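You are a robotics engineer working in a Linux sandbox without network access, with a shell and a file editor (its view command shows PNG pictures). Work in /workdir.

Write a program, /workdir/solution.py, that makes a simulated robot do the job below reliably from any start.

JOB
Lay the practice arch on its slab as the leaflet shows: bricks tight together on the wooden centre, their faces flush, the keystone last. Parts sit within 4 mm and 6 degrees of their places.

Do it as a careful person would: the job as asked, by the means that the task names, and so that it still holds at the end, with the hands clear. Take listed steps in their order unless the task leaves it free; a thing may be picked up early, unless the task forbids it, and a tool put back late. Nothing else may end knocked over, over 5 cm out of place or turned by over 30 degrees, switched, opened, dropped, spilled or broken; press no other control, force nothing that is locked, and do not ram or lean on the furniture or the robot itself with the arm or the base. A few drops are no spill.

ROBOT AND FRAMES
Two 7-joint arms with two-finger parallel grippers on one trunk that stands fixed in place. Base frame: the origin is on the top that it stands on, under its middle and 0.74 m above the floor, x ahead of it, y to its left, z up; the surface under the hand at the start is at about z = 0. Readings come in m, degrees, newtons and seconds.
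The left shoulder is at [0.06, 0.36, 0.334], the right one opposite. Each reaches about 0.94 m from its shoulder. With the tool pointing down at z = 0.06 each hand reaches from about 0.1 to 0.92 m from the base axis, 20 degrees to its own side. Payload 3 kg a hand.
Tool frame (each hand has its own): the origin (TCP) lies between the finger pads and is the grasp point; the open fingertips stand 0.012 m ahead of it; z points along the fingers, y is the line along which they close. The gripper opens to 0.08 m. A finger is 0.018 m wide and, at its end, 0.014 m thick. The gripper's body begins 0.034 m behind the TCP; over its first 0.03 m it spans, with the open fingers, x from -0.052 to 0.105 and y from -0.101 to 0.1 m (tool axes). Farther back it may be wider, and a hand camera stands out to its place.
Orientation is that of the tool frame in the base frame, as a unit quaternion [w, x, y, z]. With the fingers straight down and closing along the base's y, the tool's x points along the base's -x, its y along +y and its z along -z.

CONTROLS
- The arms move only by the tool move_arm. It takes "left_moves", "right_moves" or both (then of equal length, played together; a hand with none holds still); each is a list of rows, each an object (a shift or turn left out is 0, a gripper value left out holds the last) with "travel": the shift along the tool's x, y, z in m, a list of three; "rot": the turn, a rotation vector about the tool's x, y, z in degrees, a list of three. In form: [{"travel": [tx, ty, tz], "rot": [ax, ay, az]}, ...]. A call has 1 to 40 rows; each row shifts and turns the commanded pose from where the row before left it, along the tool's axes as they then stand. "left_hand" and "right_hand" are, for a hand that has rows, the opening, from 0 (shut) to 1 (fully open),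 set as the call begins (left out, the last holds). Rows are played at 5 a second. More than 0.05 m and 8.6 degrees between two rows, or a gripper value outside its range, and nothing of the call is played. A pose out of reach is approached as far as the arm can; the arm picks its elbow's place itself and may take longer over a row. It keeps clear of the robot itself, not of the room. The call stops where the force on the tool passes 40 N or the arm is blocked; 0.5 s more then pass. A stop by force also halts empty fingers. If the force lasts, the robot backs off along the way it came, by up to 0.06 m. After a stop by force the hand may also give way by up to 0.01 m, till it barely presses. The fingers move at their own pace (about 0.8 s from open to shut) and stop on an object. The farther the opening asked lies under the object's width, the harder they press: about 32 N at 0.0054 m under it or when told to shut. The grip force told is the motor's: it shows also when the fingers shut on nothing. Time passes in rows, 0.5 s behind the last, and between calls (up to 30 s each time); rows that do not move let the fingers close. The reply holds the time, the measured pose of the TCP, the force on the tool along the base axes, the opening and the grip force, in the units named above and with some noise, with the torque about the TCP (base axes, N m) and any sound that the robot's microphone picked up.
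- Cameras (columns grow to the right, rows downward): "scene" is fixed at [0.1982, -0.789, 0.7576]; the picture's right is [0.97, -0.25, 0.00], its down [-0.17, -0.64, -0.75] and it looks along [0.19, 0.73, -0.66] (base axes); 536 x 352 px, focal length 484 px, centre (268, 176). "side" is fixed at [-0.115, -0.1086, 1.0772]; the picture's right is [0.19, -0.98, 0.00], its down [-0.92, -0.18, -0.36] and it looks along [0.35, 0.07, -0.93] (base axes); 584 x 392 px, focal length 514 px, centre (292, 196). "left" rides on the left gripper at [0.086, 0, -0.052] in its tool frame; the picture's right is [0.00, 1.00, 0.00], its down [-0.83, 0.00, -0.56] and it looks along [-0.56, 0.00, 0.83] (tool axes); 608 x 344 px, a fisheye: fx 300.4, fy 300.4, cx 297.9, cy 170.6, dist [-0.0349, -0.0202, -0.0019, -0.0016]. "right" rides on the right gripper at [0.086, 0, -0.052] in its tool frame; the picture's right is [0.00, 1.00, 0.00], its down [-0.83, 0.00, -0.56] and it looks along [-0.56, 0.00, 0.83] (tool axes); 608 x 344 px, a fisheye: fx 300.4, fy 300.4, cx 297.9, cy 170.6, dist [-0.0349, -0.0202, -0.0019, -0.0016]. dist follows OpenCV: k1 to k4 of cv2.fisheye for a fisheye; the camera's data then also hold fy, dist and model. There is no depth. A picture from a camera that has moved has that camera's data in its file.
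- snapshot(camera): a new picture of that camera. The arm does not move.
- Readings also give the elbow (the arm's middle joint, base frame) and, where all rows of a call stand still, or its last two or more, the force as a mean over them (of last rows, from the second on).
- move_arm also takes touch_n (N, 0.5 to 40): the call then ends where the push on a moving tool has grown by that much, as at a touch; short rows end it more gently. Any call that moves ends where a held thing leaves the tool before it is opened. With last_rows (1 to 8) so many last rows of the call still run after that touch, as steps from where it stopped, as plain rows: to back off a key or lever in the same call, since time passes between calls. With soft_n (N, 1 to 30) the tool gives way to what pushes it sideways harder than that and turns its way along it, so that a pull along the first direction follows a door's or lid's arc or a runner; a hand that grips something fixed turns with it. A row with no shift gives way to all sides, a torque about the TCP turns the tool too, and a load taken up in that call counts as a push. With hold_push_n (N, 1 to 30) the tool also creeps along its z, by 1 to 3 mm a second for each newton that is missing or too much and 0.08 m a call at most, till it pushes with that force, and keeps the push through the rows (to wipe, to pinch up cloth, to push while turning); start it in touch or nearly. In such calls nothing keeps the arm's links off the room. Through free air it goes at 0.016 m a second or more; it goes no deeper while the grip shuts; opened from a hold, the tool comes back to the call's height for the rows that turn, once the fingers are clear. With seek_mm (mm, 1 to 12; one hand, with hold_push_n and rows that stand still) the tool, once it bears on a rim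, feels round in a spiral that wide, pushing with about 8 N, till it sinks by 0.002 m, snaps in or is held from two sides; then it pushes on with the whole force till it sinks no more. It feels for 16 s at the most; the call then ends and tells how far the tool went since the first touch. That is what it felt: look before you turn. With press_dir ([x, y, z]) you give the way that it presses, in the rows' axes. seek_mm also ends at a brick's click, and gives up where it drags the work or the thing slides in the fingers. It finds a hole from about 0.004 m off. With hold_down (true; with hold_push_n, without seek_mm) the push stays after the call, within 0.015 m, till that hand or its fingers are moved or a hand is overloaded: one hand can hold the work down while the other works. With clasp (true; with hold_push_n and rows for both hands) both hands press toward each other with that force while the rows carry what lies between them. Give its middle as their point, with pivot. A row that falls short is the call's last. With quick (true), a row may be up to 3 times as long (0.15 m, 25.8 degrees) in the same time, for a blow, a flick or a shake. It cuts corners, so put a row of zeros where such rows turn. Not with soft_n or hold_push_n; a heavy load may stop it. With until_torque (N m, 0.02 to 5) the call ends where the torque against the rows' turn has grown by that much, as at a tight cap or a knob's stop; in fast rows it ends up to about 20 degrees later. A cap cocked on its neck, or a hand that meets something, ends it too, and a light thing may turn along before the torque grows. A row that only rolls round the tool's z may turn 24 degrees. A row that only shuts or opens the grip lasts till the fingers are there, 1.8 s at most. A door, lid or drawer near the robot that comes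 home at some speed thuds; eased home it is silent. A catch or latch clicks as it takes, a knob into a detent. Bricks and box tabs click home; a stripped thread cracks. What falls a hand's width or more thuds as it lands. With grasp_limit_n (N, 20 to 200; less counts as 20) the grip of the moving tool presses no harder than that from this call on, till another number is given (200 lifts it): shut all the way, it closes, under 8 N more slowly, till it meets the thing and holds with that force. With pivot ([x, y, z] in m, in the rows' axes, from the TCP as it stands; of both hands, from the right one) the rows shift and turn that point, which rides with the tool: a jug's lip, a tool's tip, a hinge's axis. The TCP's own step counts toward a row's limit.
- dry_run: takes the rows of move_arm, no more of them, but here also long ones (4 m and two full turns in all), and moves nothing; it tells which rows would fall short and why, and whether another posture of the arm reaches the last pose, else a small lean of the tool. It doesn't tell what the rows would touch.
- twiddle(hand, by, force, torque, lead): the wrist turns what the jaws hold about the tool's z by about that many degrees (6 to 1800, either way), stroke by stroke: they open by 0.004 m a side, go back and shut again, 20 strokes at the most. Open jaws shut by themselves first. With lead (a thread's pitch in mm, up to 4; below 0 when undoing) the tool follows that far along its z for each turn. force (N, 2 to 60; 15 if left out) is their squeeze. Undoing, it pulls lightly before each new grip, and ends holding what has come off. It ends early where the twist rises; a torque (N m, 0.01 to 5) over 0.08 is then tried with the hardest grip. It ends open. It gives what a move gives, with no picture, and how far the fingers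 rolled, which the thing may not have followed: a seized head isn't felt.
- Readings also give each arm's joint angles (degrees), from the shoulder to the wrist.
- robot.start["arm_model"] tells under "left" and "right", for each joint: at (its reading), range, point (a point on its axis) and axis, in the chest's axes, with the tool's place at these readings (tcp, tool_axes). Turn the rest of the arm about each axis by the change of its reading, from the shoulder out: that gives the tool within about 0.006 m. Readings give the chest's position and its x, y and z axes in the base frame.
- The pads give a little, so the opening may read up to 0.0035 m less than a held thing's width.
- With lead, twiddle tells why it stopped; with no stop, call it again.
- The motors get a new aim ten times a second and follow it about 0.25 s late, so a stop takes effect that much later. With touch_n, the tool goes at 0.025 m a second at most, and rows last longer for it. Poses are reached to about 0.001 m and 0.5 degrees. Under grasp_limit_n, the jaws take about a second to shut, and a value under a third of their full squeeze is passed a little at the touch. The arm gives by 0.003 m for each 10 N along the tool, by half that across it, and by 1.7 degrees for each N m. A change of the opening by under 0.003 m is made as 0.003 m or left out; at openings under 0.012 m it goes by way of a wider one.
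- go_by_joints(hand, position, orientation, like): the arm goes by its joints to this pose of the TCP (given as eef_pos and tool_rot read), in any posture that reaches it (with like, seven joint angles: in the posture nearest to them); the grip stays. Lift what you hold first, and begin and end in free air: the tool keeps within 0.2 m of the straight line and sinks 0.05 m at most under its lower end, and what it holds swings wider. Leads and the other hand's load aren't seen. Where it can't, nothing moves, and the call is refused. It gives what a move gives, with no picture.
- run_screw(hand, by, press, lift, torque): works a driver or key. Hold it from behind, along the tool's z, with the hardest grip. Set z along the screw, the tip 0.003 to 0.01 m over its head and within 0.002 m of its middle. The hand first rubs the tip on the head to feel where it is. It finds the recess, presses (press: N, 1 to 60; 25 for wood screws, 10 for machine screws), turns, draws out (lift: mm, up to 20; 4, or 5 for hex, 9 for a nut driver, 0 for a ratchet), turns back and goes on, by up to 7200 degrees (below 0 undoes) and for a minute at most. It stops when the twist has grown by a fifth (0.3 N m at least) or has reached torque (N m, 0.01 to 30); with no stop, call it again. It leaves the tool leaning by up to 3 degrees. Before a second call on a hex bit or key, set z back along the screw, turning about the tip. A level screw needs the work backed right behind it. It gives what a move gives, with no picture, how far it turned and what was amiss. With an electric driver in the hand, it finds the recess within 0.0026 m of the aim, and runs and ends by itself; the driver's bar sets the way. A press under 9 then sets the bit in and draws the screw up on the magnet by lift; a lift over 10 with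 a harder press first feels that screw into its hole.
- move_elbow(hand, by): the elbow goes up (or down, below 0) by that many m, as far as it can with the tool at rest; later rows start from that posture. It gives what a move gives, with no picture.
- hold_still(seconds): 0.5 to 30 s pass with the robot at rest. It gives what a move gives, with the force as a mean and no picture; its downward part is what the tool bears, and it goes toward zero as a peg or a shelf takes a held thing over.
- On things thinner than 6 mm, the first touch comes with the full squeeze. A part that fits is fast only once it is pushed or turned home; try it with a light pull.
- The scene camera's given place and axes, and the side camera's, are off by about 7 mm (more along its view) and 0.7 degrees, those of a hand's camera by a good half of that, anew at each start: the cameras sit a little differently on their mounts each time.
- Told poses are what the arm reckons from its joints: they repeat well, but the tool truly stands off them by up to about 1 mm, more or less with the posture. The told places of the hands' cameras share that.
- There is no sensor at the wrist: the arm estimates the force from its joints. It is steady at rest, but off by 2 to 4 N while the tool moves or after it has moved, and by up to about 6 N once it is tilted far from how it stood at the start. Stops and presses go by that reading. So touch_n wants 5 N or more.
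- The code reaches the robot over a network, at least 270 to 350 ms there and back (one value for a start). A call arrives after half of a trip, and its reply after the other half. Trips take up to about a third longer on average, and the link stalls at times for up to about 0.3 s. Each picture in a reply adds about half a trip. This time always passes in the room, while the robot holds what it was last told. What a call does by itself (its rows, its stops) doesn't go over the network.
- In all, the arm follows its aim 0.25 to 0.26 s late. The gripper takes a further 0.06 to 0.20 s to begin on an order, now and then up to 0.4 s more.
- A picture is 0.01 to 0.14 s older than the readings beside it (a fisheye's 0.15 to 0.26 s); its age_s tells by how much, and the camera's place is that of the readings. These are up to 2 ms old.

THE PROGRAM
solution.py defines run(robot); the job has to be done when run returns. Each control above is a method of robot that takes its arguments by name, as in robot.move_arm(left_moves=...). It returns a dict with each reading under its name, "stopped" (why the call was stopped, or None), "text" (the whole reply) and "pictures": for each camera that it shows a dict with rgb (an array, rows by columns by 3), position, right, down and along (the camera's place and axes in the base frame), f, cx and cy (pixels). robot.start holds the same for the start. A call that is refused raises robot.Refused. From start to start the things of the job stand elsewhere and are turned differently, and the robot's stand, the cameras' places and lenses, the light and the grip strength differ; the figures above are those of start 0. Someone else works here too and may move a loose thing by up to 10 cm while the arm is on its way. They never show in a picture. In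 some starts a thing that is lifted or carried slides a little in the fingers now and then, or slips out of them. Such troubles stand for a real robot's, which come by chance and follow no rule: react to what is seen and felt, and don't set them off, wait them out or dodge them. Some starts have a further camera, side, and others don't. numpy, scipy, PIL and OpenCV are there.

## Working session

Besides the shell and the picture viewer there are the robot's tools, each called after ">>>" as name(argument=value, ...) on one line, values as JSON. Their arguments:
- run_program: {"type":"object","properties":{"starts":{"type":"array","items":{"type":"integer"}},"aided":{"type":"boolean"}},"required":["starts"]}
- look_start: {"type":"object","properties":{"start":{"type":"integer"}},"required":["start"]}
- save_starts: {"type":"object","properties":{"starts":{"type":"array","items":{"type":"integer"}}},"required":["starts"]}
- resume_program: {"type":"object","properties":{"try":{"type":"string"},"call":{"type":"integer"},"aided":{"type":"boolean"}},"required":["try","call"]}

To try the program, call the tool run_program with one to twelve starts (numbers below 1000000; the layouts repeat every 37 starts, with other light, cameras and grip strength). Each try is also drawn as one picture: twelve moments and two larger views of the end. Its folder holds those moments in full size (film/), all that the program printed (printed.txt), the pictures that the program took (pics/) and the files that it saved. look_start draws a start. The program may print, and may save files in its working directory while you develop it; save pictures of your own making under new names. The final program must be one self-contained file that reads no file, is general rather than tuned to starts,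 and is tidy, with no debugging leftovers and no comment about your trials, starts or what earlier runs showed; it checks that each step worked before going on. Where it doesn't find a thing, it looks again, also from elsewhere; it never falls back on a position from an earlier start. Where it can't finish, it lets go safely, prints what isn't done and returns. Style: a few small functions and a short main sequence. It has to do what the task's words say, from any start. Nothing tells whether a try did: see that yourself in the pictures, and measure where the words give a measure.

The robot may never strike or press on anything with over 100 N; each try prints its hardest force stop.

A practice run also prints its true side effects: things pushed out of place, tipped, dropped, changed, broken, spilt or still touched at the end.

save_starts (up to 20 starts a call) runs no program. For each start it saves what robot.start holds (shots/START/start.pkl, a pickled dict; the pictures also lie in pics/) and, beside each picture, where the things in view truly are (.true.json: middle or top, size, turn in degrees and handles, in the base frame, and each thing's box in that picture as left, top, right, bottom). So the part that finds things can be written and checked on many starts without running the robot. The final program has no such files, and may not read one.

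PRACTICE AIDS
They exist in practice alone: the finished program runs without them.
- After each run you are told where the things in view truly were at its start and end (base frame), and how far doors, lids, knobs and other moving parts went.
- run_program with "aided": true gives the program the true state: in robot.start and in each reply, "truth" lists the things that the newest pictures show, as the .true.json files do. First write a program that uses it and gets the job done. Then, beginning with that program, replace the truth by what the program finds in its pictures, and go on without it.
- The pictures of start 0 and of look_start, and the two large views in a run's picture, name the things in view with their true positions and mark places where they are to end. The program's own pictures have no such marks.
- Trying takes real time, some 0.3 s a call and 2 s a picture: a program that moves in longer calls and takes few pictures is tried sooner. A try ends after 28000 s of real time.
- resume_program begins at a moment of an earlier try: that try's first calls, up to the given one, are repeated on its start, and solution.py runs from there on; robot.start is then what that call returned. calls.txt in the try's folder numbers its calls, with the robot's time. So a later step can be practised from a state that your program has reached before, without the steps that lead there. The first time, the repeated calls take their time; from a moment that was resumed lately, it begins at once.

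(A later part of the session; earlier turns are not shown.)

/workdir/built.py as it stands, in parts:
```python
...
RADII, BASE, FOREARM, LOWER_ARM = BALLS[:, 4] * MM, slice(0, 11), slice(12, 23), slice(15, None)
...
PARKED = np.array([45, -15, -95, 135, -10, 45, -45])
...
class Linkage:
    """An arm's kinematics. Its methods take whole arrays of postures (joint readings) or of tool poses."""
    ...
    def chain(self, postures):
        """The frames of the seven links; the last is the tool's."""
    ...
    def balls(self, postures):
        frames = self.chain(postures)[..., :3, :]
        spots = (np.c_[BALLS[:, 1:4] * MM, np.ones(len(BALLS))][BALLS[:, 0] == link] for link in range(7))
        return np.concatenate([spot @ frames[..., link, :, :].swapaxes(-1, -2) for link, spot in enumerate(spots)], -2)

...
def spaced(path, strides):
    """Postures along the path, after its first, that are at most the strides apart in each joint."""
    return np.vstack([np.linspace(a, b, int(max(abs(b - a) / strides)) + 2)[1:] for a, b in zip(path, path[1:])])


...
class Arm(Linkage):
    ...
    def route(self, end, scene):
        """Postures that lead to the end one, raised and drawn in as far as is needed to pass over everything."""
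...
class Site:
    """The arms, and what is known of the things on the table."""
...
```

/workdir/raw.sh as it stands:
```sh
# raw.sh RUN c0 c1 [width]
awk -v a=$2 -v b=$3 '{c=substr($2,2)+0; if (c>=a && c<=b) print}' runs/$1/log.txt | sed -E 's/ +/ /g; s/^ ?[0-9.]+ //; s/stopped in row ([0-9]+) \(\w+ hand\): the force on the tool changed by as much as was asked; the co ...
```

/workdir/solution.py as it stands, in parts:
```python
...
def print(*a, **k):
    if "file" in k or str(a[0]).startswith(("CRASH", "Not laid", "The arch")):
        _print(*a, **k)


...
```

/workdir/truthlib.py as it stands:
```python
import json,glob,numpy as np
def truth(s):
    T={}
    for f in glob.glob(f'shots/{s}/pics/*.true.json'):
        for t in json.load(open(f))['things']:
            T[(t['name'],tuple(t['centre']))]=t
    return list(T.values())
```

```bash
cd /workdir && for s in 1 13 28; do echo "=== $s"; sh lg.sh 017_start$s 0 70 150; done
```

```text
=== 1
c2 v-1 PLAN none
c41 v9 PLAN right centre [.468 -.005 0] -> [.363 -.049 .027] centre 0 1.3 [0 0 50] [0 8] x AXISy rest 0 skew 0
c69 v16 PLAN left pier [.487 .292 0] -> [.358 .074 .027] pier -1 5.6 [4 0 31] [0 16] x AXISy rest 0 skew 0
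c87 v19 NOTE posture [ 66 0 -27 145 -10 40 12] [ 83 0 -44 146 -10 40 12]
c88 v19 NOTE posture [ 55 0 12 147 0 34 68] [ 93 -1 -27 147 0 34 68]
c99 v22 NOTE short pier [-1.6 -0.3 55.7]
c100 v22 NOTE short pier [-1.9 -0.6 54. ]
c101 v22 NOTE short pier [-1.8 -0.3 36.1]
c102 v22 SEATED pier (-1.5 -1.1 34.4 | -0.1 -0.2 0.3)
c103 v22 TROUBLE the pier did not go home
c112 v24 NOTE refused go_by_joints it found no way there; nothing moved [ 96 51 -35 70 -12 106 -58]
c112 v24 TROUBLE the left arm finds no way
c122 v27 found [] missing before []
c122 v27 PLAN left pier [.386 -.153 .21] -> [.359 .072 .026] pier -1 3.3 [5 1 31] [-0 17] x AXISy rest 4 skew 0
c139 v31 refit pier (-0.2 0.6 -0.1 | 1.5 3.9 -0.7) rating 0.67 n1 [0.76 0.66] [31. 80.] z 27.7
c139 v31 RELEASED pier (-0.2 0.3 0.5 | 1.9 3.6 -0.9)
c139 v31 TROUBLE the pier does not sit right
c153 v34 found [] missing before []
c153 v34 PLAN left pier [.357 .071 .028] -> [.358 .073 .027] pier -1 8.8 [4 0 31] [0 16] x AXISy rest 4 skew 0
c171 v37 NOTE posture [ 0 0 66 146 0 34 69] [ 38 0 28 146 0 34 68]
c182 v40 NOTE short pier [-0.5 -0.1 55.1]
c183 v40 NOTE short pier [-0.8 -0.2 1.7]
c188 v41 PLAN right pier [.566 -.304 0] -> [.369 -.17 .027] pier 1 9.8 [4 0 31] [0 -0] x AXISy rest 0 skew 0
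c210 v45 refit pier (0.1 0.0 -4.6 | 0.1 -2.1 0.1) rating 0.70 n1 [0.76 0.67] [77. 98.] z 136.1
c224 v48 refit pier (0.4 -0.2 0.4 | -0.6 7.0 0.6) rating 0.47 n1 [0.65 0.42] [33. 96.] z 25.5
c224 v48 RELEASED pier (1.4 0.3 -1.3 | -0.6 6.8 0.5)
c224 v48 TROUBLE the pier does not sit right
c235 v51 found [] missing before []
c235 v51 PLAN right pier [.368 -.169 .026] -> [.368 -.17 .027] pier 1 12.2 [4 0 31] [0 16] x AXISy rest 4 skew 0
c239 v52 refit pier (-0.9 -1.1 2.8 | -0.2 -6.6 -0.9) rating 0.59 n1 [0.55 0.63] [32. 92.] z 28.6
c261 v57 NOTE short pier [ 0.7 -0.5 54. ]
c262 v57 NOTE short pier [ 0.2 0. 54.3]
c263 v57 NOTE short pier [ 0.1 -0.4 53.4]
c268 v58 PLAN right skewback [.452 -.283 0] -> [.358 .073 .061] skewback -1 .8 [10 0 26] [0 -16] x AXISy rest 0 skew 0
c299 v65 PLAN left skewback [.132 .026 .001] -> [.367 -.169 .061] skewback 1 1.9 [10 0 26] [0 -8] x AXISy rest 0 skew 0
c333 v72 PLAN right brick [.344 .198 -0] -> [.362 .023 .069] brick -3 1.2 [0 0 40] [0 -8] x AXISy rest 0 skew 0
c369 v79 PLAN left brick [.222 -.074 .001] -> [.365 -.12 .069] brick 3 1.4 [0 0 40] [0 8] x AXISy rest 0 skew 0
c405 v86 PLAN right brick [.221 .215 0] -> [.361 0 .083] brick -2 .4 [0 0 40] [0 -8] x AXISy rest 0 skew 0
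c432 v90 STOP right stopped (right hand): the held thing left the tool[-1.2, -0.4, -0.2] w 0.0 ['heard: thud']
c432 v90 TROUBLE the brick has slipped from the fingers
c441 v93 refit brick (7.1 7.2 -0.1 | -0.0 -0.0 0.6) rating 0.11 n1 [0.18 0.08] [ 90. 162.] z 0.1
c441 v93 refit brick (6.8 5.7 0.0 | -0.0 0.0 -2.5) rating 0.20 n1 [0.49 0.11] [112. 178.] z 1.1
c441 v93 found [(brick, ([0.181, 0.026, 0.016]), ([-1. , -0. , 0.1])), (brick, ([0.246, 0.091, 0.027]), ([0., 0., 1.])), (brick, ([0.223, 0.168, 0.016
c441 v93 PLAN right brick [.246 .091 0] -> [.36 .002 .084] brick -2 1.1 [0 0 40] [0 -0] x AXISy rest 0 skew 0
c444 v93 NOTE posture [ 68 -2 0 138 0 45 66] [ 53 -2 15 138 1 45 65]
c473 v100 PLAN left brick [.122 -.154 0] -> [.364 -.098 .083] brick 2 3.2 [0 0 49] [0 0] x AXISy rest 0 skew 0
c510 v107 PLAN right brick [.216 .142 .013] -> [.365 -.075 .091] brick 1 11.5 [0 0 49] [0 56] x AXISy rest 1 skew 0
c547 v114 PLAN right brick [.194 .002 .013] -> [.138 .051 0] None 4.8 [-8 -0 37] [0 60] x AXISy rest 1 skew 0
c573 v119 PLAN right brick [.137 .05 -0] -> [.361 -.023 .092] brick -1 .7 [0 0 40] [0 -0] x AXISy rest 0 skew 0
c590 v122 NOTE refused go_by_joints it found no way there; nothing moved [ 19 -20 45 163 26 34 39]
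c590 v122 TROUBLE the right arm finds no way
c590 v122 PLAN right brick [.137 .051 .135] -> [.361 -.023 .092] brick -1 .2 [1 1 40] [-0 -0] x AXISy rest 4 skew 0
c617 v129 refit brick (-1.5 -0.6 0.8 | -1.1 -3.5 0.2) rating 0.40 n1 [0.29 0.49] [ 90. 124.] z 84.2
c617 v129 found [] missing before []
c617 v129 PLAN left keystone [.222 -.231 .001] -> [.363 -.048 .095] keystone 0 .0 [0 0 54] [0 0] x AXISy rest 0 skew 0
c662 v139 refit brick (0.0 -0.4 1.0 | -0.5 0.2 0.1) rating 0.39 n1 [0.36 0.43] [ 91. 126.] z 85.0
c662 v139 found [] missing before [brick]
c662 v139 PLAN none
c705 v149 RELEASED brick (-1.5 -0.5 1.0 | -3.1 2.3 0.4)
c705 v149 found [] missing before [brick]
c705 v149 PLAN none
c740 v159 RELEASED brick (1.0 -1.8 0.4 | -2.7 -1.8 -0.5)
c740 v159 found [] missing before [brick]
c740 v159 PLAN none
c773 v169 found [] missing before [brick]
c773 v169 PLAN none
c811 v179 RELEASED brick (-1.2 1.1 1.5 | 0.1 2.0 0.3)
c811 v179 RELEASED brick (1.8 -0.8 0.1 | -0.4 -3.7 -0.0)
c811 v179 RELEASED brick (1.3 1.5 2.0 | 1.8 -1.4 0.3)
c811 v179 found [] missing before [brick]
=== 13
c2 v-1 PLAN none
c42 v9 PLAN right centre [.484 -.066 0] -> [.219 .109 .027] centre 0 1.4 [0 0 50] [0 -8] x AXISy rest 0 skew 0
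c49 v11 refit centre (0.0 0.0 0.1 | 0.0 0.0 -0.0) rating 0.45 n1 [0.44 0.47] [210. 228.] z 0.6
c50 v11 TROUBLE the hand did not get to the centre
c63 v14 refit centre (3.1 4.0 -0.1 | -0.0 0.0 1.0) rating 0.11 n1 [0.04 0.15] [ 90. 378.] z 0.5
c63 v14 found [(centre, ([ 0.437, -0.092, 0.034]), ([0., 0., 1.]))] missing before [centre]
c63 v14 PLAN right centre [.437 -.092 0] -> [.219 .109 .027] centre 0 .0 [0 0 50] [0 -0] x AXISy rest 0 skew 0
c92 v21 PLAN right pier [.503 -.341 0] -> [.338 .104 .027] pier 1 5.7 [4 0 31] [0 16] x AXISy rest 0 skew 0
c123 v28 PLAN right pier [.502 .261 0] -> [.097 .112 .027] pier -1 13.4 [4 0 31] [0 0] x AXISy rest 0 skew 0
c154 v35 PLAN right skewback [.457 .158 0] -> [.339 .104 .062] skewback 1 .3 [10 0 26] [0 -8] x AXISy rest 0 skew 0
c186 v42 PLAN right skewback [.325 -.023 .001] -> [.095 .113 .061] skewback -1 13.6 [10 0 33] [0 16] x AXISy rest 0 skew 0
c219 v49 PLAN left brick [.261 -.272 .001] -> [.289 .105 .07] brick 3 1.0 [0 0 40] [0 8] x AXISy rest 0 skew 0
c250 v53 NOTE refused go_by_joints it found no way there; nothing moved [ -36 18 70 140 0 60 -145]
c250 v53 TROUBLE the left arm finds no way
c250 v53 PLAN left brick [.311 .106 .155] -> [.345 -.035 0] None .3 [1 0 40] [0 8] x AXISy rest 4 skew 0
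c252 v53 NOTE posture [ 33 0 16 138 3 50 -107] [ 19 0 29 138 3 51 -107]
c261 v55 PLAN right brick [.37 .264 0] -> [.29 .106 .069] brick 3 1.0 [0 0 40] [0 8] x AXISy rest 0 skew 0
c298 v62 PLAN right brick [.229 -.408 0] -> [.145 .11 .07] brick -3 12.8 [0 0 40] [0 -56] x AXISy rest 0 skew 0
c316 v65 NOTE refused go_by_joints it found no way there; nothing moved [ 89 46 -132 157 30 119 -7]
c316 v65 TROUBLE the right arm finds no way
c316 v65 PLAN right brick [.23 -.407 .051] -> [.145 .11 .07] brick -3 5.5 [-0 -1 41] [0 -56] x AXISy rest 4 skew 0
c317 v65 NOTE refused go_by_joints it found no way there; nothing moved [ 89 46 -132 157 30 119 -7]
c317 v65 TROUBLE the right arm finds no way
c317 v65 PLAN right brick [.23 -.407 .051] -> [.145 .11 .07] brick -3 5.5 [-0 -1 41] [0 -56] x AXISy rest 4 skew 0
c338 v69 PLAN left brick [.346 -.034 -.001] -> [.268 .107 .083] brick 2 .4 [0 0 40] [0 8] x AXISy rest 0 skew 0
c375 v76 PLAN right brick [.253 -.121 .001] -> [.168 .11 .083] brick -2 6.0 [0 0 40] [0 -40] x AXISy rest 0 skew 0
c412 v83 PLAN left brick [.1 -.159 0] -> [.243 .108 .091] brick 1 3.3 [0 0 40] [0 -8] x AXISy rest 0 skew 0
c453 v90 PLAN right brick [.239 .301 0] -> [.193 .11 .091] brick -1 13.0 [0 0 40] [0 -16] x AXISy rest 0 skew 0
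c462 v91 TROUBLE the hand did not get to the brick
c476 v94 RELEASED brick (-0.2 3.1 0.9 | 0.2 0.8 -0.3)
c476 v94 found [] missing before []
c476 v94 PLAN right brick [.269 .111 .085] -> [.269 .108 .084] brick 2 .7 [0 0 40] [0 8] x AXISy rest 4 skew 0
c484 v95 refit brick (0.5 -2.8 -2.5 | -0.3 -1.8 0.1) rating 0.70 n1 [0.66 0.82] [30. 30.] z 82.4
c510 v101 PLAN right brick [.239 .301 -0] -> [.192 .109 .092] brick -1 14.5 [0 0 40] [0 -16] x AXISy rest 0 skew 0
c516 v102 TROUBLE the hand did not get to the brick
c520 v102 NOTE posture [ 44 -2 -31 123 -6 46 -116] [ 29 -2 -16 123 -4 46 -117]
c532 v105 found [] missing before []
c532 v105 PLAN right brick [.239 .301 -.001] -> [.194 .109 .092] brick -1 14.5 [0 0 40] [0 -16] x AXISy rest 0 skew 15
c543 v107 TROUBLE the hand did not get to the brick
c557 v110 found [] missing before []
c557 v110 PLAN right brick [.239 .301 -.001] -> [.193 .109 .092] brick -1 14.5 [0 0 49] [0 -32] x AXISy rest 0 skew 8
c573 v113 refit brick (0.8 2.3 -0.2 | 5.8 -0.5 -3.9) rating 0.79 n1 [0.8 0.83] [30. 58.] z 51.1
c606 v120 refit brick (1.0 0.0 0.2 | 0.2 0.3 0.6) rating 0.37 n1 [0.2 0.74] [ 76. 176.] z 82.3
c606 v120 found [] missing before [brick]
c606 v120 PLAN none
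c648 v130 refit brick (-0.0 -0.3 0.0 | -0.1 -1.0 0.1) rating 0.45 n1 [0.44 0.47] [ 77. 125.] z 68.2
c648 v130 found [] missing before [brick]
c648 v130 PLAN none
c682 v140 refit brick (0.5 0.4 0.5 | -0.0 -0.1 1.2) rating 0.42 n1 [0.38 0.46] [ 46. 120.] z 69.1
c682 v140 found [] missing before [brick]
c682 v140 PLAN none
c715 v150 refit brick (0.3 0.4 -0.1 | 0.2 -1.4 0.6) rating 0.35 n1 [0.19 0.4 ] [ 29. 110.] z 70.1
c715 v150 found [] missing before [brick, brick]
c715 v150 PLAN none
c753 v160 found [] missing before [brick, brick]
c753 v160 PLAN none
c756 v160 real 1806 cpu 134
=== 28
c2 v-1 PLAN none
c42 v9 PLAN left centre [.458 -.014 0] -> [.341 -.034 .027] centre 0 .0 [0 0 50] [0 0] x AXISy rest 0 skew 0
c74 v16 PLAN right pier [.531 -.29 0] -> [.349 -.155 .027] pier 1 5.9 [4 0 31] [0 16] x AXISy rest 0 skew 0
c106 v22 SEATED pier (0.7 1.8 -1.4 | -0.1 -0.3 -0.2)
c110 v23 PLAN left pier [.386 .265 0] -> [.333 .087 .027] pier -1 8.7 [4 0 31] [0 16] x AXISy rest 0 skew 8
c128 v26 refit pier (0.4 0.8 -0.4 | 6.9 0.6 1.7) rating 0.76 n1 [0.81 0.77] [62. 83.] z 49.6
c145 v30 PLAN left skewback [.375 -.329 0] -> [.349 -.155 .061] skewback 1 .5 [10 0 26] [0 8] x AXISy rest 0 skew 0
c155 v32 STOP left the held thing left the tool[-1.4, 2.1, -0.8] w 0.0168 []
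c155 v32 TROUBLE the skewback has slipped from the fingers
c174 v35 found [(skewback, ([ 0.365, -0.339, 0.019]), ([0., 0., 1.]))] missing before [skewback]
c174 v35 PLAN right skewback [.268 .235 0] -> [.334 .087 .061] skewback -1 2.2 [22 0 33] [0 -8] x AXISy rest 0 skew 0
c205 v42 PLAN left skewback [.365 -.339 0] -> [.348 -.153 .061] skewback 1 6.0 [10 0 26] [0 8] x AXISy rest 0 skew 8
c239 v49 PLAN right brick [.292 .33 0] -> [.338 .038 .069] brick -3 1.1 [0 0 40] [0 -8] x AXISy rest 0 skew 0
c273 v55 SEATED brick (-1.2 0.7 -1.8 | 0.0 -0.0 0.0)
c277 v56 refit brick (1.1 -0.6 0.6 | -0.0 -0.6 -0.2) rating 0.31 n1 [0.06 0.83] [15. 62.] z 67.9
c277 v56 TROUBLE the brick does not sit right
c287 v59 found [] missing before [brick]
c287 v59 PLAN right brick [.172 .059 .001] -> [.336 .038 .07] brick -3 1.2 [0 0 40] [0 -8] x AXISy rest 0 skew 0
c315 v65 NOTE short brick [ 1.1 0.4 52.5]
c316 v65 NOTE short brick [ 1.2 0.7 52.1]
c317 v65 NOTE short brick [ 1.1 0.5 51.8]
c318 v65 SEATED brick (1.2 0.1 50.9 | 0.2 0.4 0.3)
c319 v65 TROUBLE the brick did not go home
c330 v68 found [] missing before [brick]
c330 v68 PLAN right brick [.348 -.114 .221] -> [.336 .039 .07] brick -3 1.0 [-0 1 40] [-0 -8] x AXISy rest 4 skew 0
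c342 v71 NOTE short brick [ 0.1 0.9 52.5]
c343 v71 NOTE short brick [-0.4 0.7 52.4]
c344 v71 NOTE short brick [-0.4 0.6 52.4]
c345 v71 SEATED brick (-0.3 0.7 52.3 | 0.1 -0.0 0.1)
c346 v71 TROUBLE the brick did not go home
c357 v74 found [] missing before [brick]
c357 v74 PLAN right brick [.339 -.104 .228] -> [.345 -.105 .07] brick 3 2.8 [-0 -1 39] [0 10] x AXISy rest 4 skew 0
c374 v78 PLAN right brick [.197 -.076 .002] -> [.336 .038 .069] brick -3 2.9 [0 0 40] [0 -16] x AXISy rest 0 skew 0
c404 v84 NOTE short brick [-1.1 -0.2 52.4]
c405 v84 NOTE short brick [-0.8 -0.5 52.3]
c406 v84 NOTE short brick [-0.6 -0.6 52.2]
c407 v84 SEATED brick (-0.8 -0.6 52.1 | 0.1 -0.1 0.3)
c408 v84 TROUBLE the brick did not go home
c419 v87 found [] missing before [brick]
c419 v87 PLAN right brick [.347 -.088 .224] -> [.336 .038 .069] brick -3 1.4 [-1 -1 40] [0 -16] x AXISy rest 4 skew 0
c425 v88 NOTE posture [ 51 1 15 135 -31 65 -55] [ 64 1 2 135 -30 65 -55]
c433 v90 NOTE short brick [-0.3 0.3 52.3]
c434 v90 NOTE short brick [-0.1 0. 52.2]
c435 v90 NOTE short brick [-0.4 0.1 52. ]
c436 v90 SEATED brick (-0.3 0.1 51.9 | -0.1 0.0 0.2)
c437 v90 TROUBLE the brick did not go home
c448 v93 RELEASED brick (0.3 -0.4 2.7 | 0.2 -0.7 0.8)
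c448 v93 found [] missing before [brick]
c448 v93 PLAN right brick [.348 -.088 .224] -> [.451 -.07 0] None .9 [-1 -1 40] [0 -17] x AXISy rest 4 skew 0
c457 v95 PLAN right brick [.45 -.07 -0] -> [.337 .039 .068] brick -3 2.1 [0 0 40] [0 0] x AXISy rest 0 skew 0
c472 v98 STOP right stopped (right hand): the held thing left the tool[-3.1, 0.3, -1.6] w 0.0 []
c472 v98 TROUBLE the brick has slipped from the fingers
c487 v101 found [] missing before [brick, brick]
c487 v101 PLAN left brick [.543 -.185 0] -> [.337 .038 .07] brick -3 4.1 [0 0 40] [0 -24] x AXISy rest 0 skew 0
c511 v104 STOP left stopped (left hand): the held thing left the tool[-0.5, 0.3, -1.0] w 0.0 ['heard: thud']
c511 v104 TROUBLE the brick has slipped from the fingers
c525 v107 found [] missing before [brick, brick, brick]
c525 v107 PLAN left brick [.191 -.168 .002] -> [.335 .038 .07] brick -3 4.5 [0 0 40] [0 -24] x AXISy rest 0 skew 0
c525 v107 CRASH Traceback (most recent call last):
c525 v107 real 1440 cpu 94
```

```bash
cd /workdir && sh raw.sh 017_start23 0 60 200; ls runs/017_start23 runs/017_start23/film; cat dev.py
```

```text
c2 v-1 PLAN none
c2 v-1 route right 3 strain 0 hazard 0 [45 -15 -95 135 -10 45 -45]
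c4 v-1 route left 5 strain 0 hazard 0 [69 -7 -85 112 -18 97 -11]
c9 v0 route left 3 strain 3 hazard 0 [-16 -44 -1 163 -40 58 -136]
c13 v1 route left 3 strain 3 hazard 0 [19 -30 6 143 -18 80 -62]
c16 v2 route left 3 strain 0 hazard 0 [50 -32 -6 149 -10 62 -121]
c19 v3 route left 3 strain 0 hazard 0 [92 19 -67 100 19 101 6]
c22 v4 route left 5 strain 0 hazard 0 [45 -15 -95 135 -10 45 -45]
c24 v4 STOP left stopped (left hand): the force on the tool passed its limit at 40 N (the readings are from after the stop); the commanded pose is now the measured one [3.1, -5.8, -0.6] w 0.08 []
c24 v4 TROUBLE the left arm was held up on its way
c24 v4 PLAN none
c24 v4 route left 3 strain 0 hazard 0 [42 -11 -63 116 -18 94 -15]
c27 v5 route left 3 strain 7 hazard 0 [-17 -49 -8 166 -41 55 -140]
c30 v6 route left 5 strain 7 hazard 0 [20 -40 3 149 -18 78 -63]
c35 v7 route left 3 strain 2 hazard 0 [49 -42 -4 157 -10 59 -119]
c38 v8 route left 3 strain 2 hazard 0 [-60 -16 85 111 19 95 4]
c42 v9 route left 3 strain 0 hazard 0 [45 -15 -95 135 -10 45 -45]
c45 v9 STOP left stopped (left hand): the force on the tool passed its limit at 40 N (the readings are from after the stop); the commanded pose is now the measured one [-1.7, -4.8, 1.5] w 0.08 []
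c45 v9 TROUBLE the left arm was held up on its way
c45 v9 PLAN none
c45 v9 route left 3 strain 0 hazard 0 [46 -4 -59 115 -17 96 -7]
c48 v10 route left 3 strain 4 hazard 0 [-14 -45 7 164 -39 60 -130]
c51 v11 route left 3 strain 4 hazard 0 [-10 -32 37 140 -8 80 -68]
c54 v12 route left 3 strain 0 hazard 0 [28 -27 19 143 0 64 -129]
c57 v13 route left 3 strain 0 hazard 0 [85 25 -60 92 20 106 10]
 File "solution.py", line 1275, in keep_at
 if not action(site):
 ~~~~~~^^^^^^
 File "solution.py", line 1253, in advance
 survey(site)
 ~~~~~~^^^^^^
 File "solution.py", line 1021, in survey
 if arm.go_to_one([looking(eye * mirror + shift, target * mirror, yaw * arm.side)], [0], site.scene):
 ~~~~~~~~~~~~~^^^^^^^^^^^^^^^^^^^^^^^^^^^^^^^^^^^^^^^^^^^^^^^^^^^^^^^^^^^^^^^^^^^^^^^^^^^^^^^^^^^
 File "solution.py", line 753, in go_to_one
 self.travel(postures[(costs + abs(postures - self.posture).max(1) / 150).argmin()], scene)
 ~~~~~~~~~~~^^^^^^^^^^^^^^^^^^^^^^^^^^^^^^^^^^^^^^^^^^^^^^^^^^^^^^^^^^^^^^^^^^^^^^^^^^^^^^^
 File "solution.py", line 719, in travel
 self.other.park(scene)
 ~~~~~~~~~~~~~~~^^^^^^^
 File "solution.py", line 738, in park
 self.travel(PARKED, scene)
 ~~~~~~~~~~~^^^^^^^^^^^^^^^
 File "solution.py", line 724, in travel
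 self.go(posture, self.chain(end)[6])
 ~~~~~~~^^^^^^^^^^^^^^^^^^^^^^^^^^^^^
 File "solution.py", line 734, in go
 raise self.fail(aim, f"the {self.name} arm was held up on its way", self.pose[:3, 3])
<run_path>.Trouble: the left arm was held up on its way

During handling of the above exception, another exception occurred:

Traceback (most recent call last):
 File "solution.py", line 1420, in run
 _run(proxy)
 ~~~~^^^^^^^
 File "solution.py", line 1289, in run
 keep_at(site, advance, 120)
 ~~~~~~~^^^^^^^^^^^^^^^^^^^^
 File "solution.py", line 1279, in keep_at
 note("TROUBLE", trouble)
 ~~~~^^^^^^^^^^^^^^^^^^^^
 File "solution.py", line 1330, in note
 raise RuntimeError("dev abort: " + str(a[0]))
RuntimeError: dev abort: the left arm was held up on its way

runs/017_start23:
calls.txt
film
film.png
log.pkl
log.txt
pics
printed.txt
solution.py

runs/017_start23/film:
00_0s.png
01_13s.png
02_27s.png
03_39s.png
04_52s.png
05_63s.png
06_77s.png
07_88s.png
08_102s.png
09_115s.png
10_129s.png
11_143s.png
import os, glob, pickle, time, numpy as np, json, re
src=''.join(open(f).read() for f in sorted(glob.glob('/workdir/src/[a-z]_*.py')))
src+='\ndef note(*a): pass\n'
if not os.path.exists('/workdir/built.py') or open('/workdir/built.py').read()!=src: open('/workdir/built.py','w').write(src)
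from built import *
from truthlib import truth
np.set_printoptions(precision=2,suppress=True,linewidth=180)
NAME={'arch slab':'slab','arch centre':'centre','pier brick':'pier','skewback':'skewback','arch brick':'brick','keystone':'keystone','leaflet':'leaflet'}
def true_things(T):
    return [Thing(NAME[t['name']],frame(*t['centre'][:2],0,t['yaw']+(90 if t['name']=='leaflet' else 0))) for t in T if t['name'] in NAME]
def survey_views(s):
    L=pickle.load(open(f'/workdir/runs/007_start{s}/log.pkl','rb')); M={'left':np.zeros(6),'right':np.zeros(6)}
    return [View(l['pic'],M[l['hand']],.08) for l in L],M,L
def draw(view,things,reach=2,z=3,scene=None):
    im=cv2.resize(view.lens['rgb'][...,::-1],None,fx=z,fy=z,interpolation=cv2.INTER_CUBIC)
    for t in things:
        e=find_edges(view,t,things if scene is None else scene,reach)
        for u,o,w in zip(view.project(e.points)[0],e.offset,e.weight):
            cv2.circle(im,tuple(np.round((u+.5)*z-.5).astype(int)),1,(255,0,0) if w<.2 else (0,255,0) if abs(o)<.6 else (0,0,255),-1)
    return im
def yaw_of(T): return np.degrees(np.arctan2(T[1,0],T[0,0]))
def load_run(d):
    L=pickle.load(open(f'/workdir/runs/{d}/log.pkl','rb')); out=[]
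    for v in L['views']:
        p=dict(v['pic']); p['rgb']=cv2.imdecode(p['rgb'],1)
        w=View(p,L['mounts'][v['hand']].copy(),v['reading'][v['hand']+'_width']); w.log=v; out.append(w)
    return out
def fitted(view,which=2):
    T={}
    for f in view.log.get('fits',[]):
        T[f[0]]=Thing(f[0],f[which])
        for i,(k,p) in enumerate(f[3]): T[(k,i)]=Thing(k,p)
    return list(T.values())
def show(d,ns,z=2,name='v/a.png',reach=2):
    V=load_run(d); ims=[draw(V[n],fitted(V[n]),reach=reach,z=z) for n in ns]
    cv2.imwrite('/workdir/'+name,np.vstack(ims))
```

```bash
cd /workdir && sed -n 20,28p runs/017_start23/calls.txt | cut -c1-400; cat runs/017_start23/printed.txt | head -20
```

```text
20 37.4 s go_by_joints
21 38.6 s hold_still
22 38.9 s snapshot
23 41.3 s go_by_joints
24 43.8 s go_by_joints
25 46.0 s go_by_joints
26 47.3 s hold_still
27 47.6 s snapshot
28 51.7 s go_by_joints
CRASH RuntimeError('dev abort: the left arm was held up on its way')
5 troubles: the left arm was held up on its way
```

View /workdir/runs/017_start23/film.png

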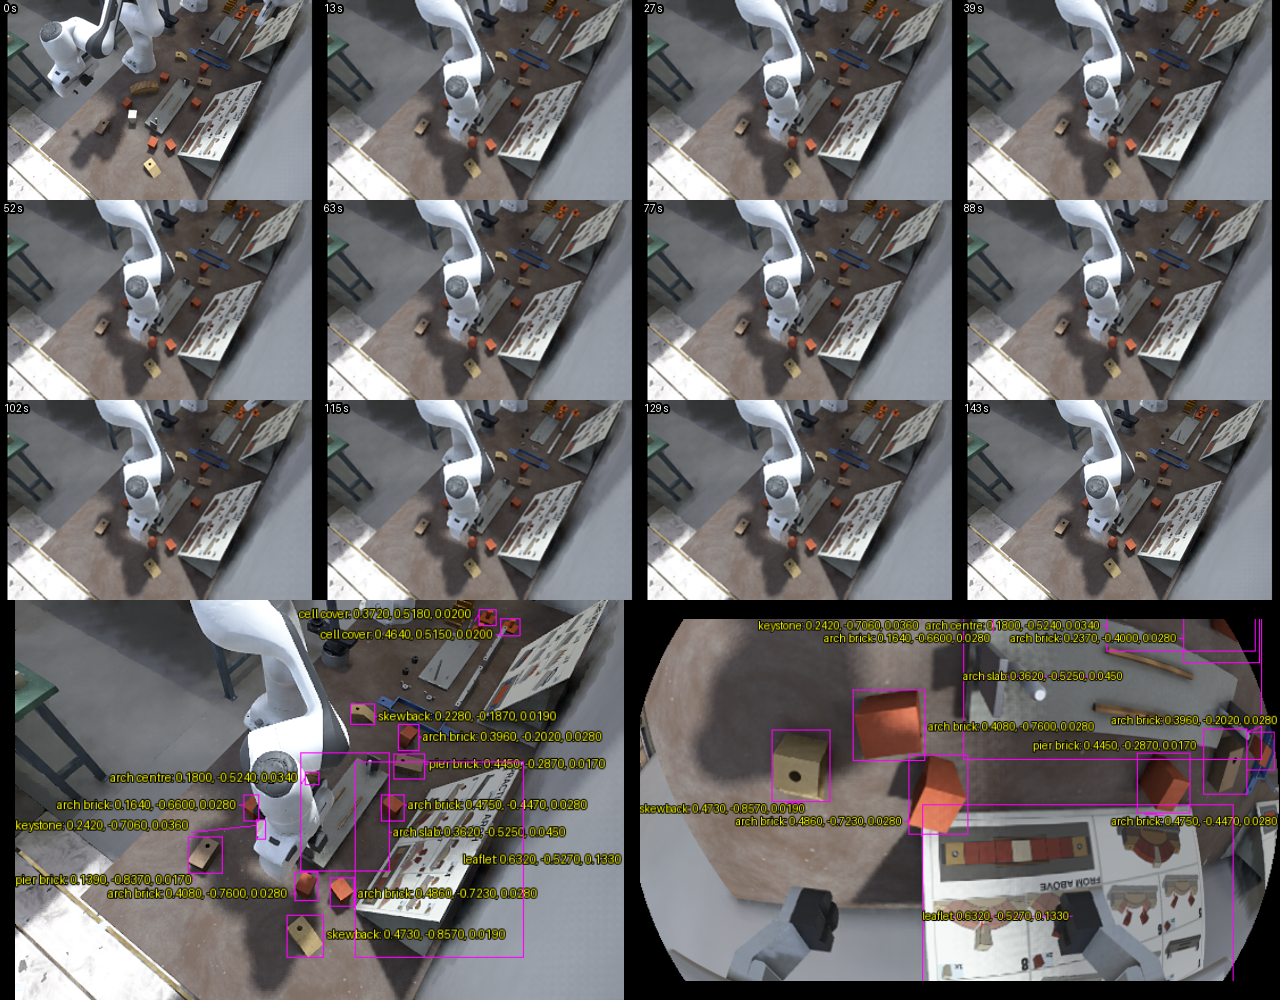

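```bash
cd /workdir && export OMP_NUM_THREADS=1 && ls shots/23/pics runs/017_start23/pics | head -40; cat > t17.py <<'E'
from dev import *
L=Linkage(1)
class R:
    start=pickle.load(open('shots/23/start.pkl','rb'))
site=Site(R)
a=site.arms[0]
for q0 in ([92,19,-67,100,19,101,6],[-60,-16,85,111,19,95,4]):
    a.posture=np.array(q0,float)
    path=a.route(PARKED,site.scene)
    print([p.round() for p in path])
    for p in spaced(path,(70,70,70,70,90,90,360)):
        b=a.balls(p); print(p.round(), a.chain(p)[6,:3,3], 'maxx',(b[:,0]+RADII).max().round(3),'minz',(b[15:,2]-RADII[15:]).min().round(3),'maxy',(b[:,1]+RADII).max().round(3))
E
python t17.py; python - <<'E'
import json,glob
for f in sorted(glob.glob('/workdir/shots/23/pics/*.true.json')):
    T=json.load(open(f)); T=T['things'] if isinstance(T,dict) else T
    print(f)
    for t in T:
        if t['centre'][1]>0.1: print('  ',t['name'],t['centre'],t['size'])
E
```

```text
runs/017_start23/pics:
000_left.json
000_left.png
000_right.json
000_right.png
000_scene.json
000_scene.png
000_side.json
000_side.png
011_left.json
011_left.png
016_left.json
016_left.png
020_left.json
020_left.png
024_left.json
024_left.png
028_left.json
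028_left.png
034_left.json
034_left.png
038_left.json
038_left.png
044_left.json
044_left.png
048_left.json
048_left.png
053_left.json
053_left.png
061_left.json
061_left.png
065_left.json
065_left.png
068_left.json
068_left.png
072_left.json
072_left.png
077_left.json
077_left.png
086_left.json
[array([ 92.,  19., -67., 100.,  19., 101.,   6.]), array([ 92.,  19., -67., 100.,  19., 101.,   6.]), array([ 58.,   2., -27., 118.,   8.,  76.,   6.]), array([-14., -12., -38., 132.,  -4.,  54., -45.]), array([ 45, -15, -95, 135, -10,  45, -45])]
[ 92.  19. -67. 100.  19. 101.   6.] [0.47 0.07 0.36] maxx 0.623 minz 0.351 maxy 0.44
[ 58.   2. -27. 118.   8.  76.   6.] [0.47 0.09 0.31] maxx 0.597 minz 0.298 maxy 0.456
[ 22.  -5. -32. 125.   2.  65. -19.] [0.55 0.44 0.32] maxx 0.62 minz 0.304 maxy 0.577
[-14. -12. -38. 132.  -4.  54. -45.] [0.37 0.75 0.32] maxx 0.401 minz 0.313 maxy 0.859
[ 45. -15. -95. 135. -10.  45. -45.] [0.39 0.73 0.22] maxx 0.427 minz 0.207 maxy 0.847
[array([-60., -16.,  85., 111.,  19.,  95.,   4.]), array([-60., -16.,  85., 111.,  19.,  95.,   4.]), array([ 45, -15, -95, 135, -10,  45, -45])]
[-60. -16.  85. 111.  19.  95.   4.] [0.45 0.09 0.37] maxx 0.589 minz 0.357 maxy 0.454
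[-25. -16.  25. 119.   9.  78. -12.] [0.53 0.33 0.43] maxx 0.598 minz 0.42 maxy 0.483
[ 10. -15. -35. 127.  -0.  62. -29.] [0.51 0.57 0.38] maxx 0.544 minz 0.365 maxy 0.684
[ 45. -15. -95. 135. -10.  45. -45.] [0.39 0.73 0.22] maxx 0.427 minz 0.207 maxy 0.847
/workdir/shots/23/pics/000_left.true.json
   leaflet [0.641, 0.215, 0.133] [0.42, 0.193, 0.265]
/workdir/shots/23/pics/000_right.true.json
   leaflet [0.641, 0.215, 0.133] [0.42, 0.193, 0.265]
/workdir/shots/23/pics/000_scene.true.json
   leaflet [0.641, 0.215, 0.133] [0.42, 0.193, 0.265]
/workdir/shots/23/pics/000_side.true.json
   leaflet [0.641, 0.215, 0.133] [0.42, 0.193, 0.265]
```

```bash
cd /workdir && export OMP_NUM_THREADS=1 && python - <<'E'
import cv2,numpy as np
d='runs/017_start23/pics/'
a=cv2.imread(d+'000_side.png'); b=[cv2.imread(d+f'{n}_left.png') for n in ('011','016','028')]
a=cv2.resize(a,(608,344))
cv2.imwrite('v/a.png',np.vstack([np.hstack([a,b[0]]),np.hstack(b[1:])]))
E
grep -n "route\|STOP" runs/017_start23/log.txt | cut -c1-150 | tail -22
```

```text
13:  47.3 c27 v5 route left 3 strain 7 hazard 0 [ -17  -49   -8  166  -41   55 -140]
14:  53.0 c30 v6 route left 5 strain 7 hazard 0 [ 20 -40   3 149 -18  78 -63]
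15:  60.2 c35 v7 route left 3 strain 2 hazard 0 [  49  -42   -4  157  -10   59 -119]
16:  64.3 c38 v8 route left 3 strain 2 hazard 0 [-60 -16  85 111  19  95   4]
17:  71.2 c42 v9 route left 3 strain 0 hazard 0 [ 45 -15 -95 135 -10  45 -45]
18:  79.0 c45 v9    STOP left stopped (left hand): the force on the tool passed its limit at 40 N (the readings are from after the stop); the commande
21:  79.0 c45 v9 route left 3 strain 0 hazard 0 [ 46  -4 -59 115 -17  96  -7]
22:  82.3 c48 v10 route left 3 strain 4 hazard 0 [ -14  -45    7  164  -39   60 -130]
23:  88.0 c51 v11 route left 3 strain 4 hazard 0 [-10 -32  37 140  -8  80 -68]
24:  92.2 c54 v12 route left 3 strain 0 hazard 0 [  28  -27   19  143    0   64 -129]
25:  96.5 c57 v13 route left 3 strain 0 hazard 0 [ 85  25 -60  92  20 106  10]
26: 103.5 c61 v14 route left 5 strain 0 hazard 0 [ 45 -15 -95 135 -10  45 -45]
27: 110.8 c64 v14    STOP left stopped (left hand): the force on the tool passed its limit at 40 N (the readings are from after the stop); the command
30: 110.8 c64 v14 route left 3 strain 0 hazard 1 [ 48  29 -82 104   8 100 -41]
31: 112.1 c65 v14    STOP left stopped (left hand): the force on the tool passed its limit at 40 N (the readings are from after the stop); the command
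34: 112.1 c65 v14 route left 3 strain 0 hazard 0 [-55 -11  32 122  -8  89 -21]
35: 115.3 c68 v15 route left 3 strain 14 hazard 0 [ -16  -55   -3  171  -42   57 -135]
36: 120.8 c71 v16 route left 3 strain 12 hazard 0 [ 20 -38   9 149 -18  79 -58]
37: 126.5 c75 v17 route left 3 strain 1 hazard 0 [  48  -37    2  154  -10   60 -117]
38: 130.7 c78 v18 route left 3 strain 1 hazard 0 [106   4 -73 109   8  93  18]
39: 137.7 c82 v19 route left 5 strain 0 hazard 1 [ 45 -15 -95 135 -10  45 -45]
41: 142.8 c84 v19    STOP left stopped (left hand): the force on the tool passed its limit at 43 N (the readings are from after the stop); the command
```

View /workdir/v/a.png

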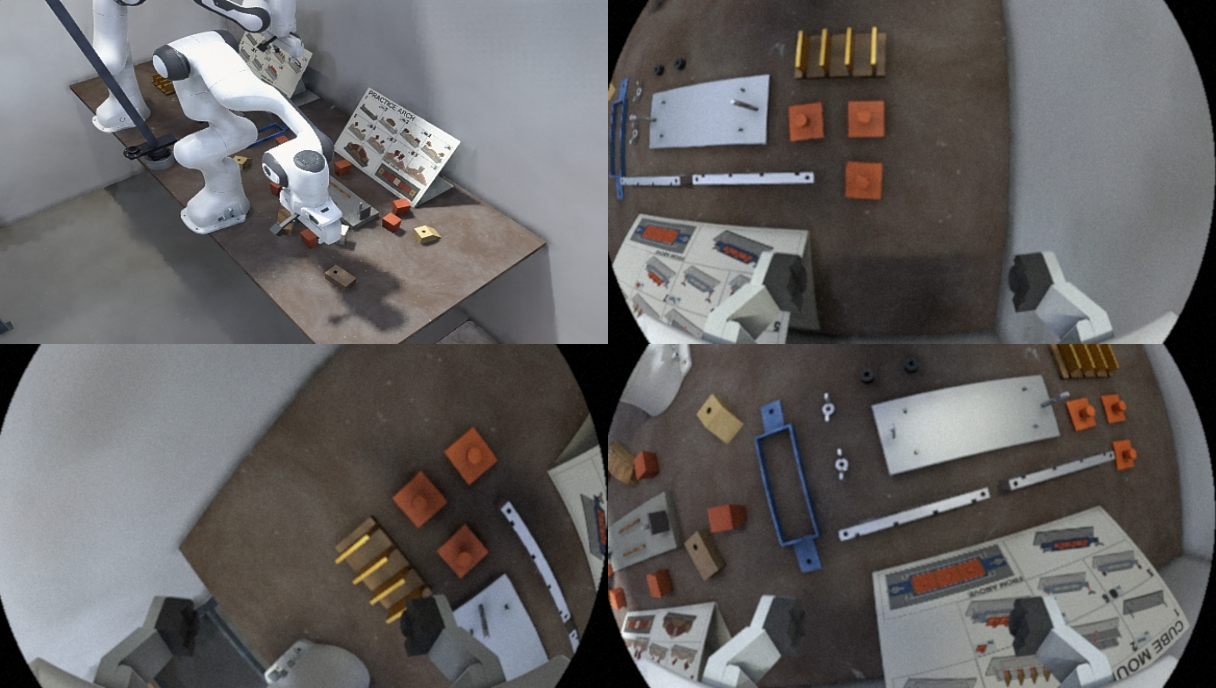

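```bash
cd /workdir && export OMP_NUM_THREADS=1 && ls runs | tr '\n' ' ' | cut -c1-1500; ls shots | tr '\n' ' '; python - <<'E'
import cv2,numpy as np,os
ims=[]
for s in range(37):
    for cam in ('side','scene'):
        f=f'/workdir/shots/{s}/pics/000_{cam}.png'
        if os.path.exists(f):
            im=cv2.resize(cv2.imread(f),(300,200),interpolation=cv2.INTER_AREA); cv2.putText(im,f'{s}{cam[1]}',(3,16),0,.6,(0,255,255),2); ims.append(im); break
while len(ims)%5: ims.append(ims[0]*0)
M=np.vstack([np.hstack(ims[i:i+5]) for i in range(0,len(ims),5)])
cv2.imwrite('/workdir/v/a.png',M)
E
```

```text
002_start1 004_start0 005_start0 006_start0 007_start0 007_start1 007_start13 007_start17 007_start2 007_start23 007_start3 007_start4 007_start5 007_start6 007_start7 007_start8 008_start23 009_start2 009_start24 009_start28 009_start7 010_start1 010_start13 010_start2 010_start24 010_start28 010_start7 011_start1 011_start24 011_start28 012_start28 013_start1 013_start13 013_start24 013_start26 013_start28 013_start7 014_start0 014_start2 014_start3 014_start4 015_start1 015_start13 015_start17 015_start18 015_start2 015_start20 015_start24 015_start28 015_start3 015_start5 016_start23 016_start3 017_start1 017_start13 017_start17 017_start2 017_start20 017_start23 017_start28 017_start5 
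0 1 10 11 12 13 14 15 16 17 18 19 2 20 21 22 23 24 25 26 27 28 29 3 30 31 32 33 34 35 36 4 5 6 7 8 9 
```

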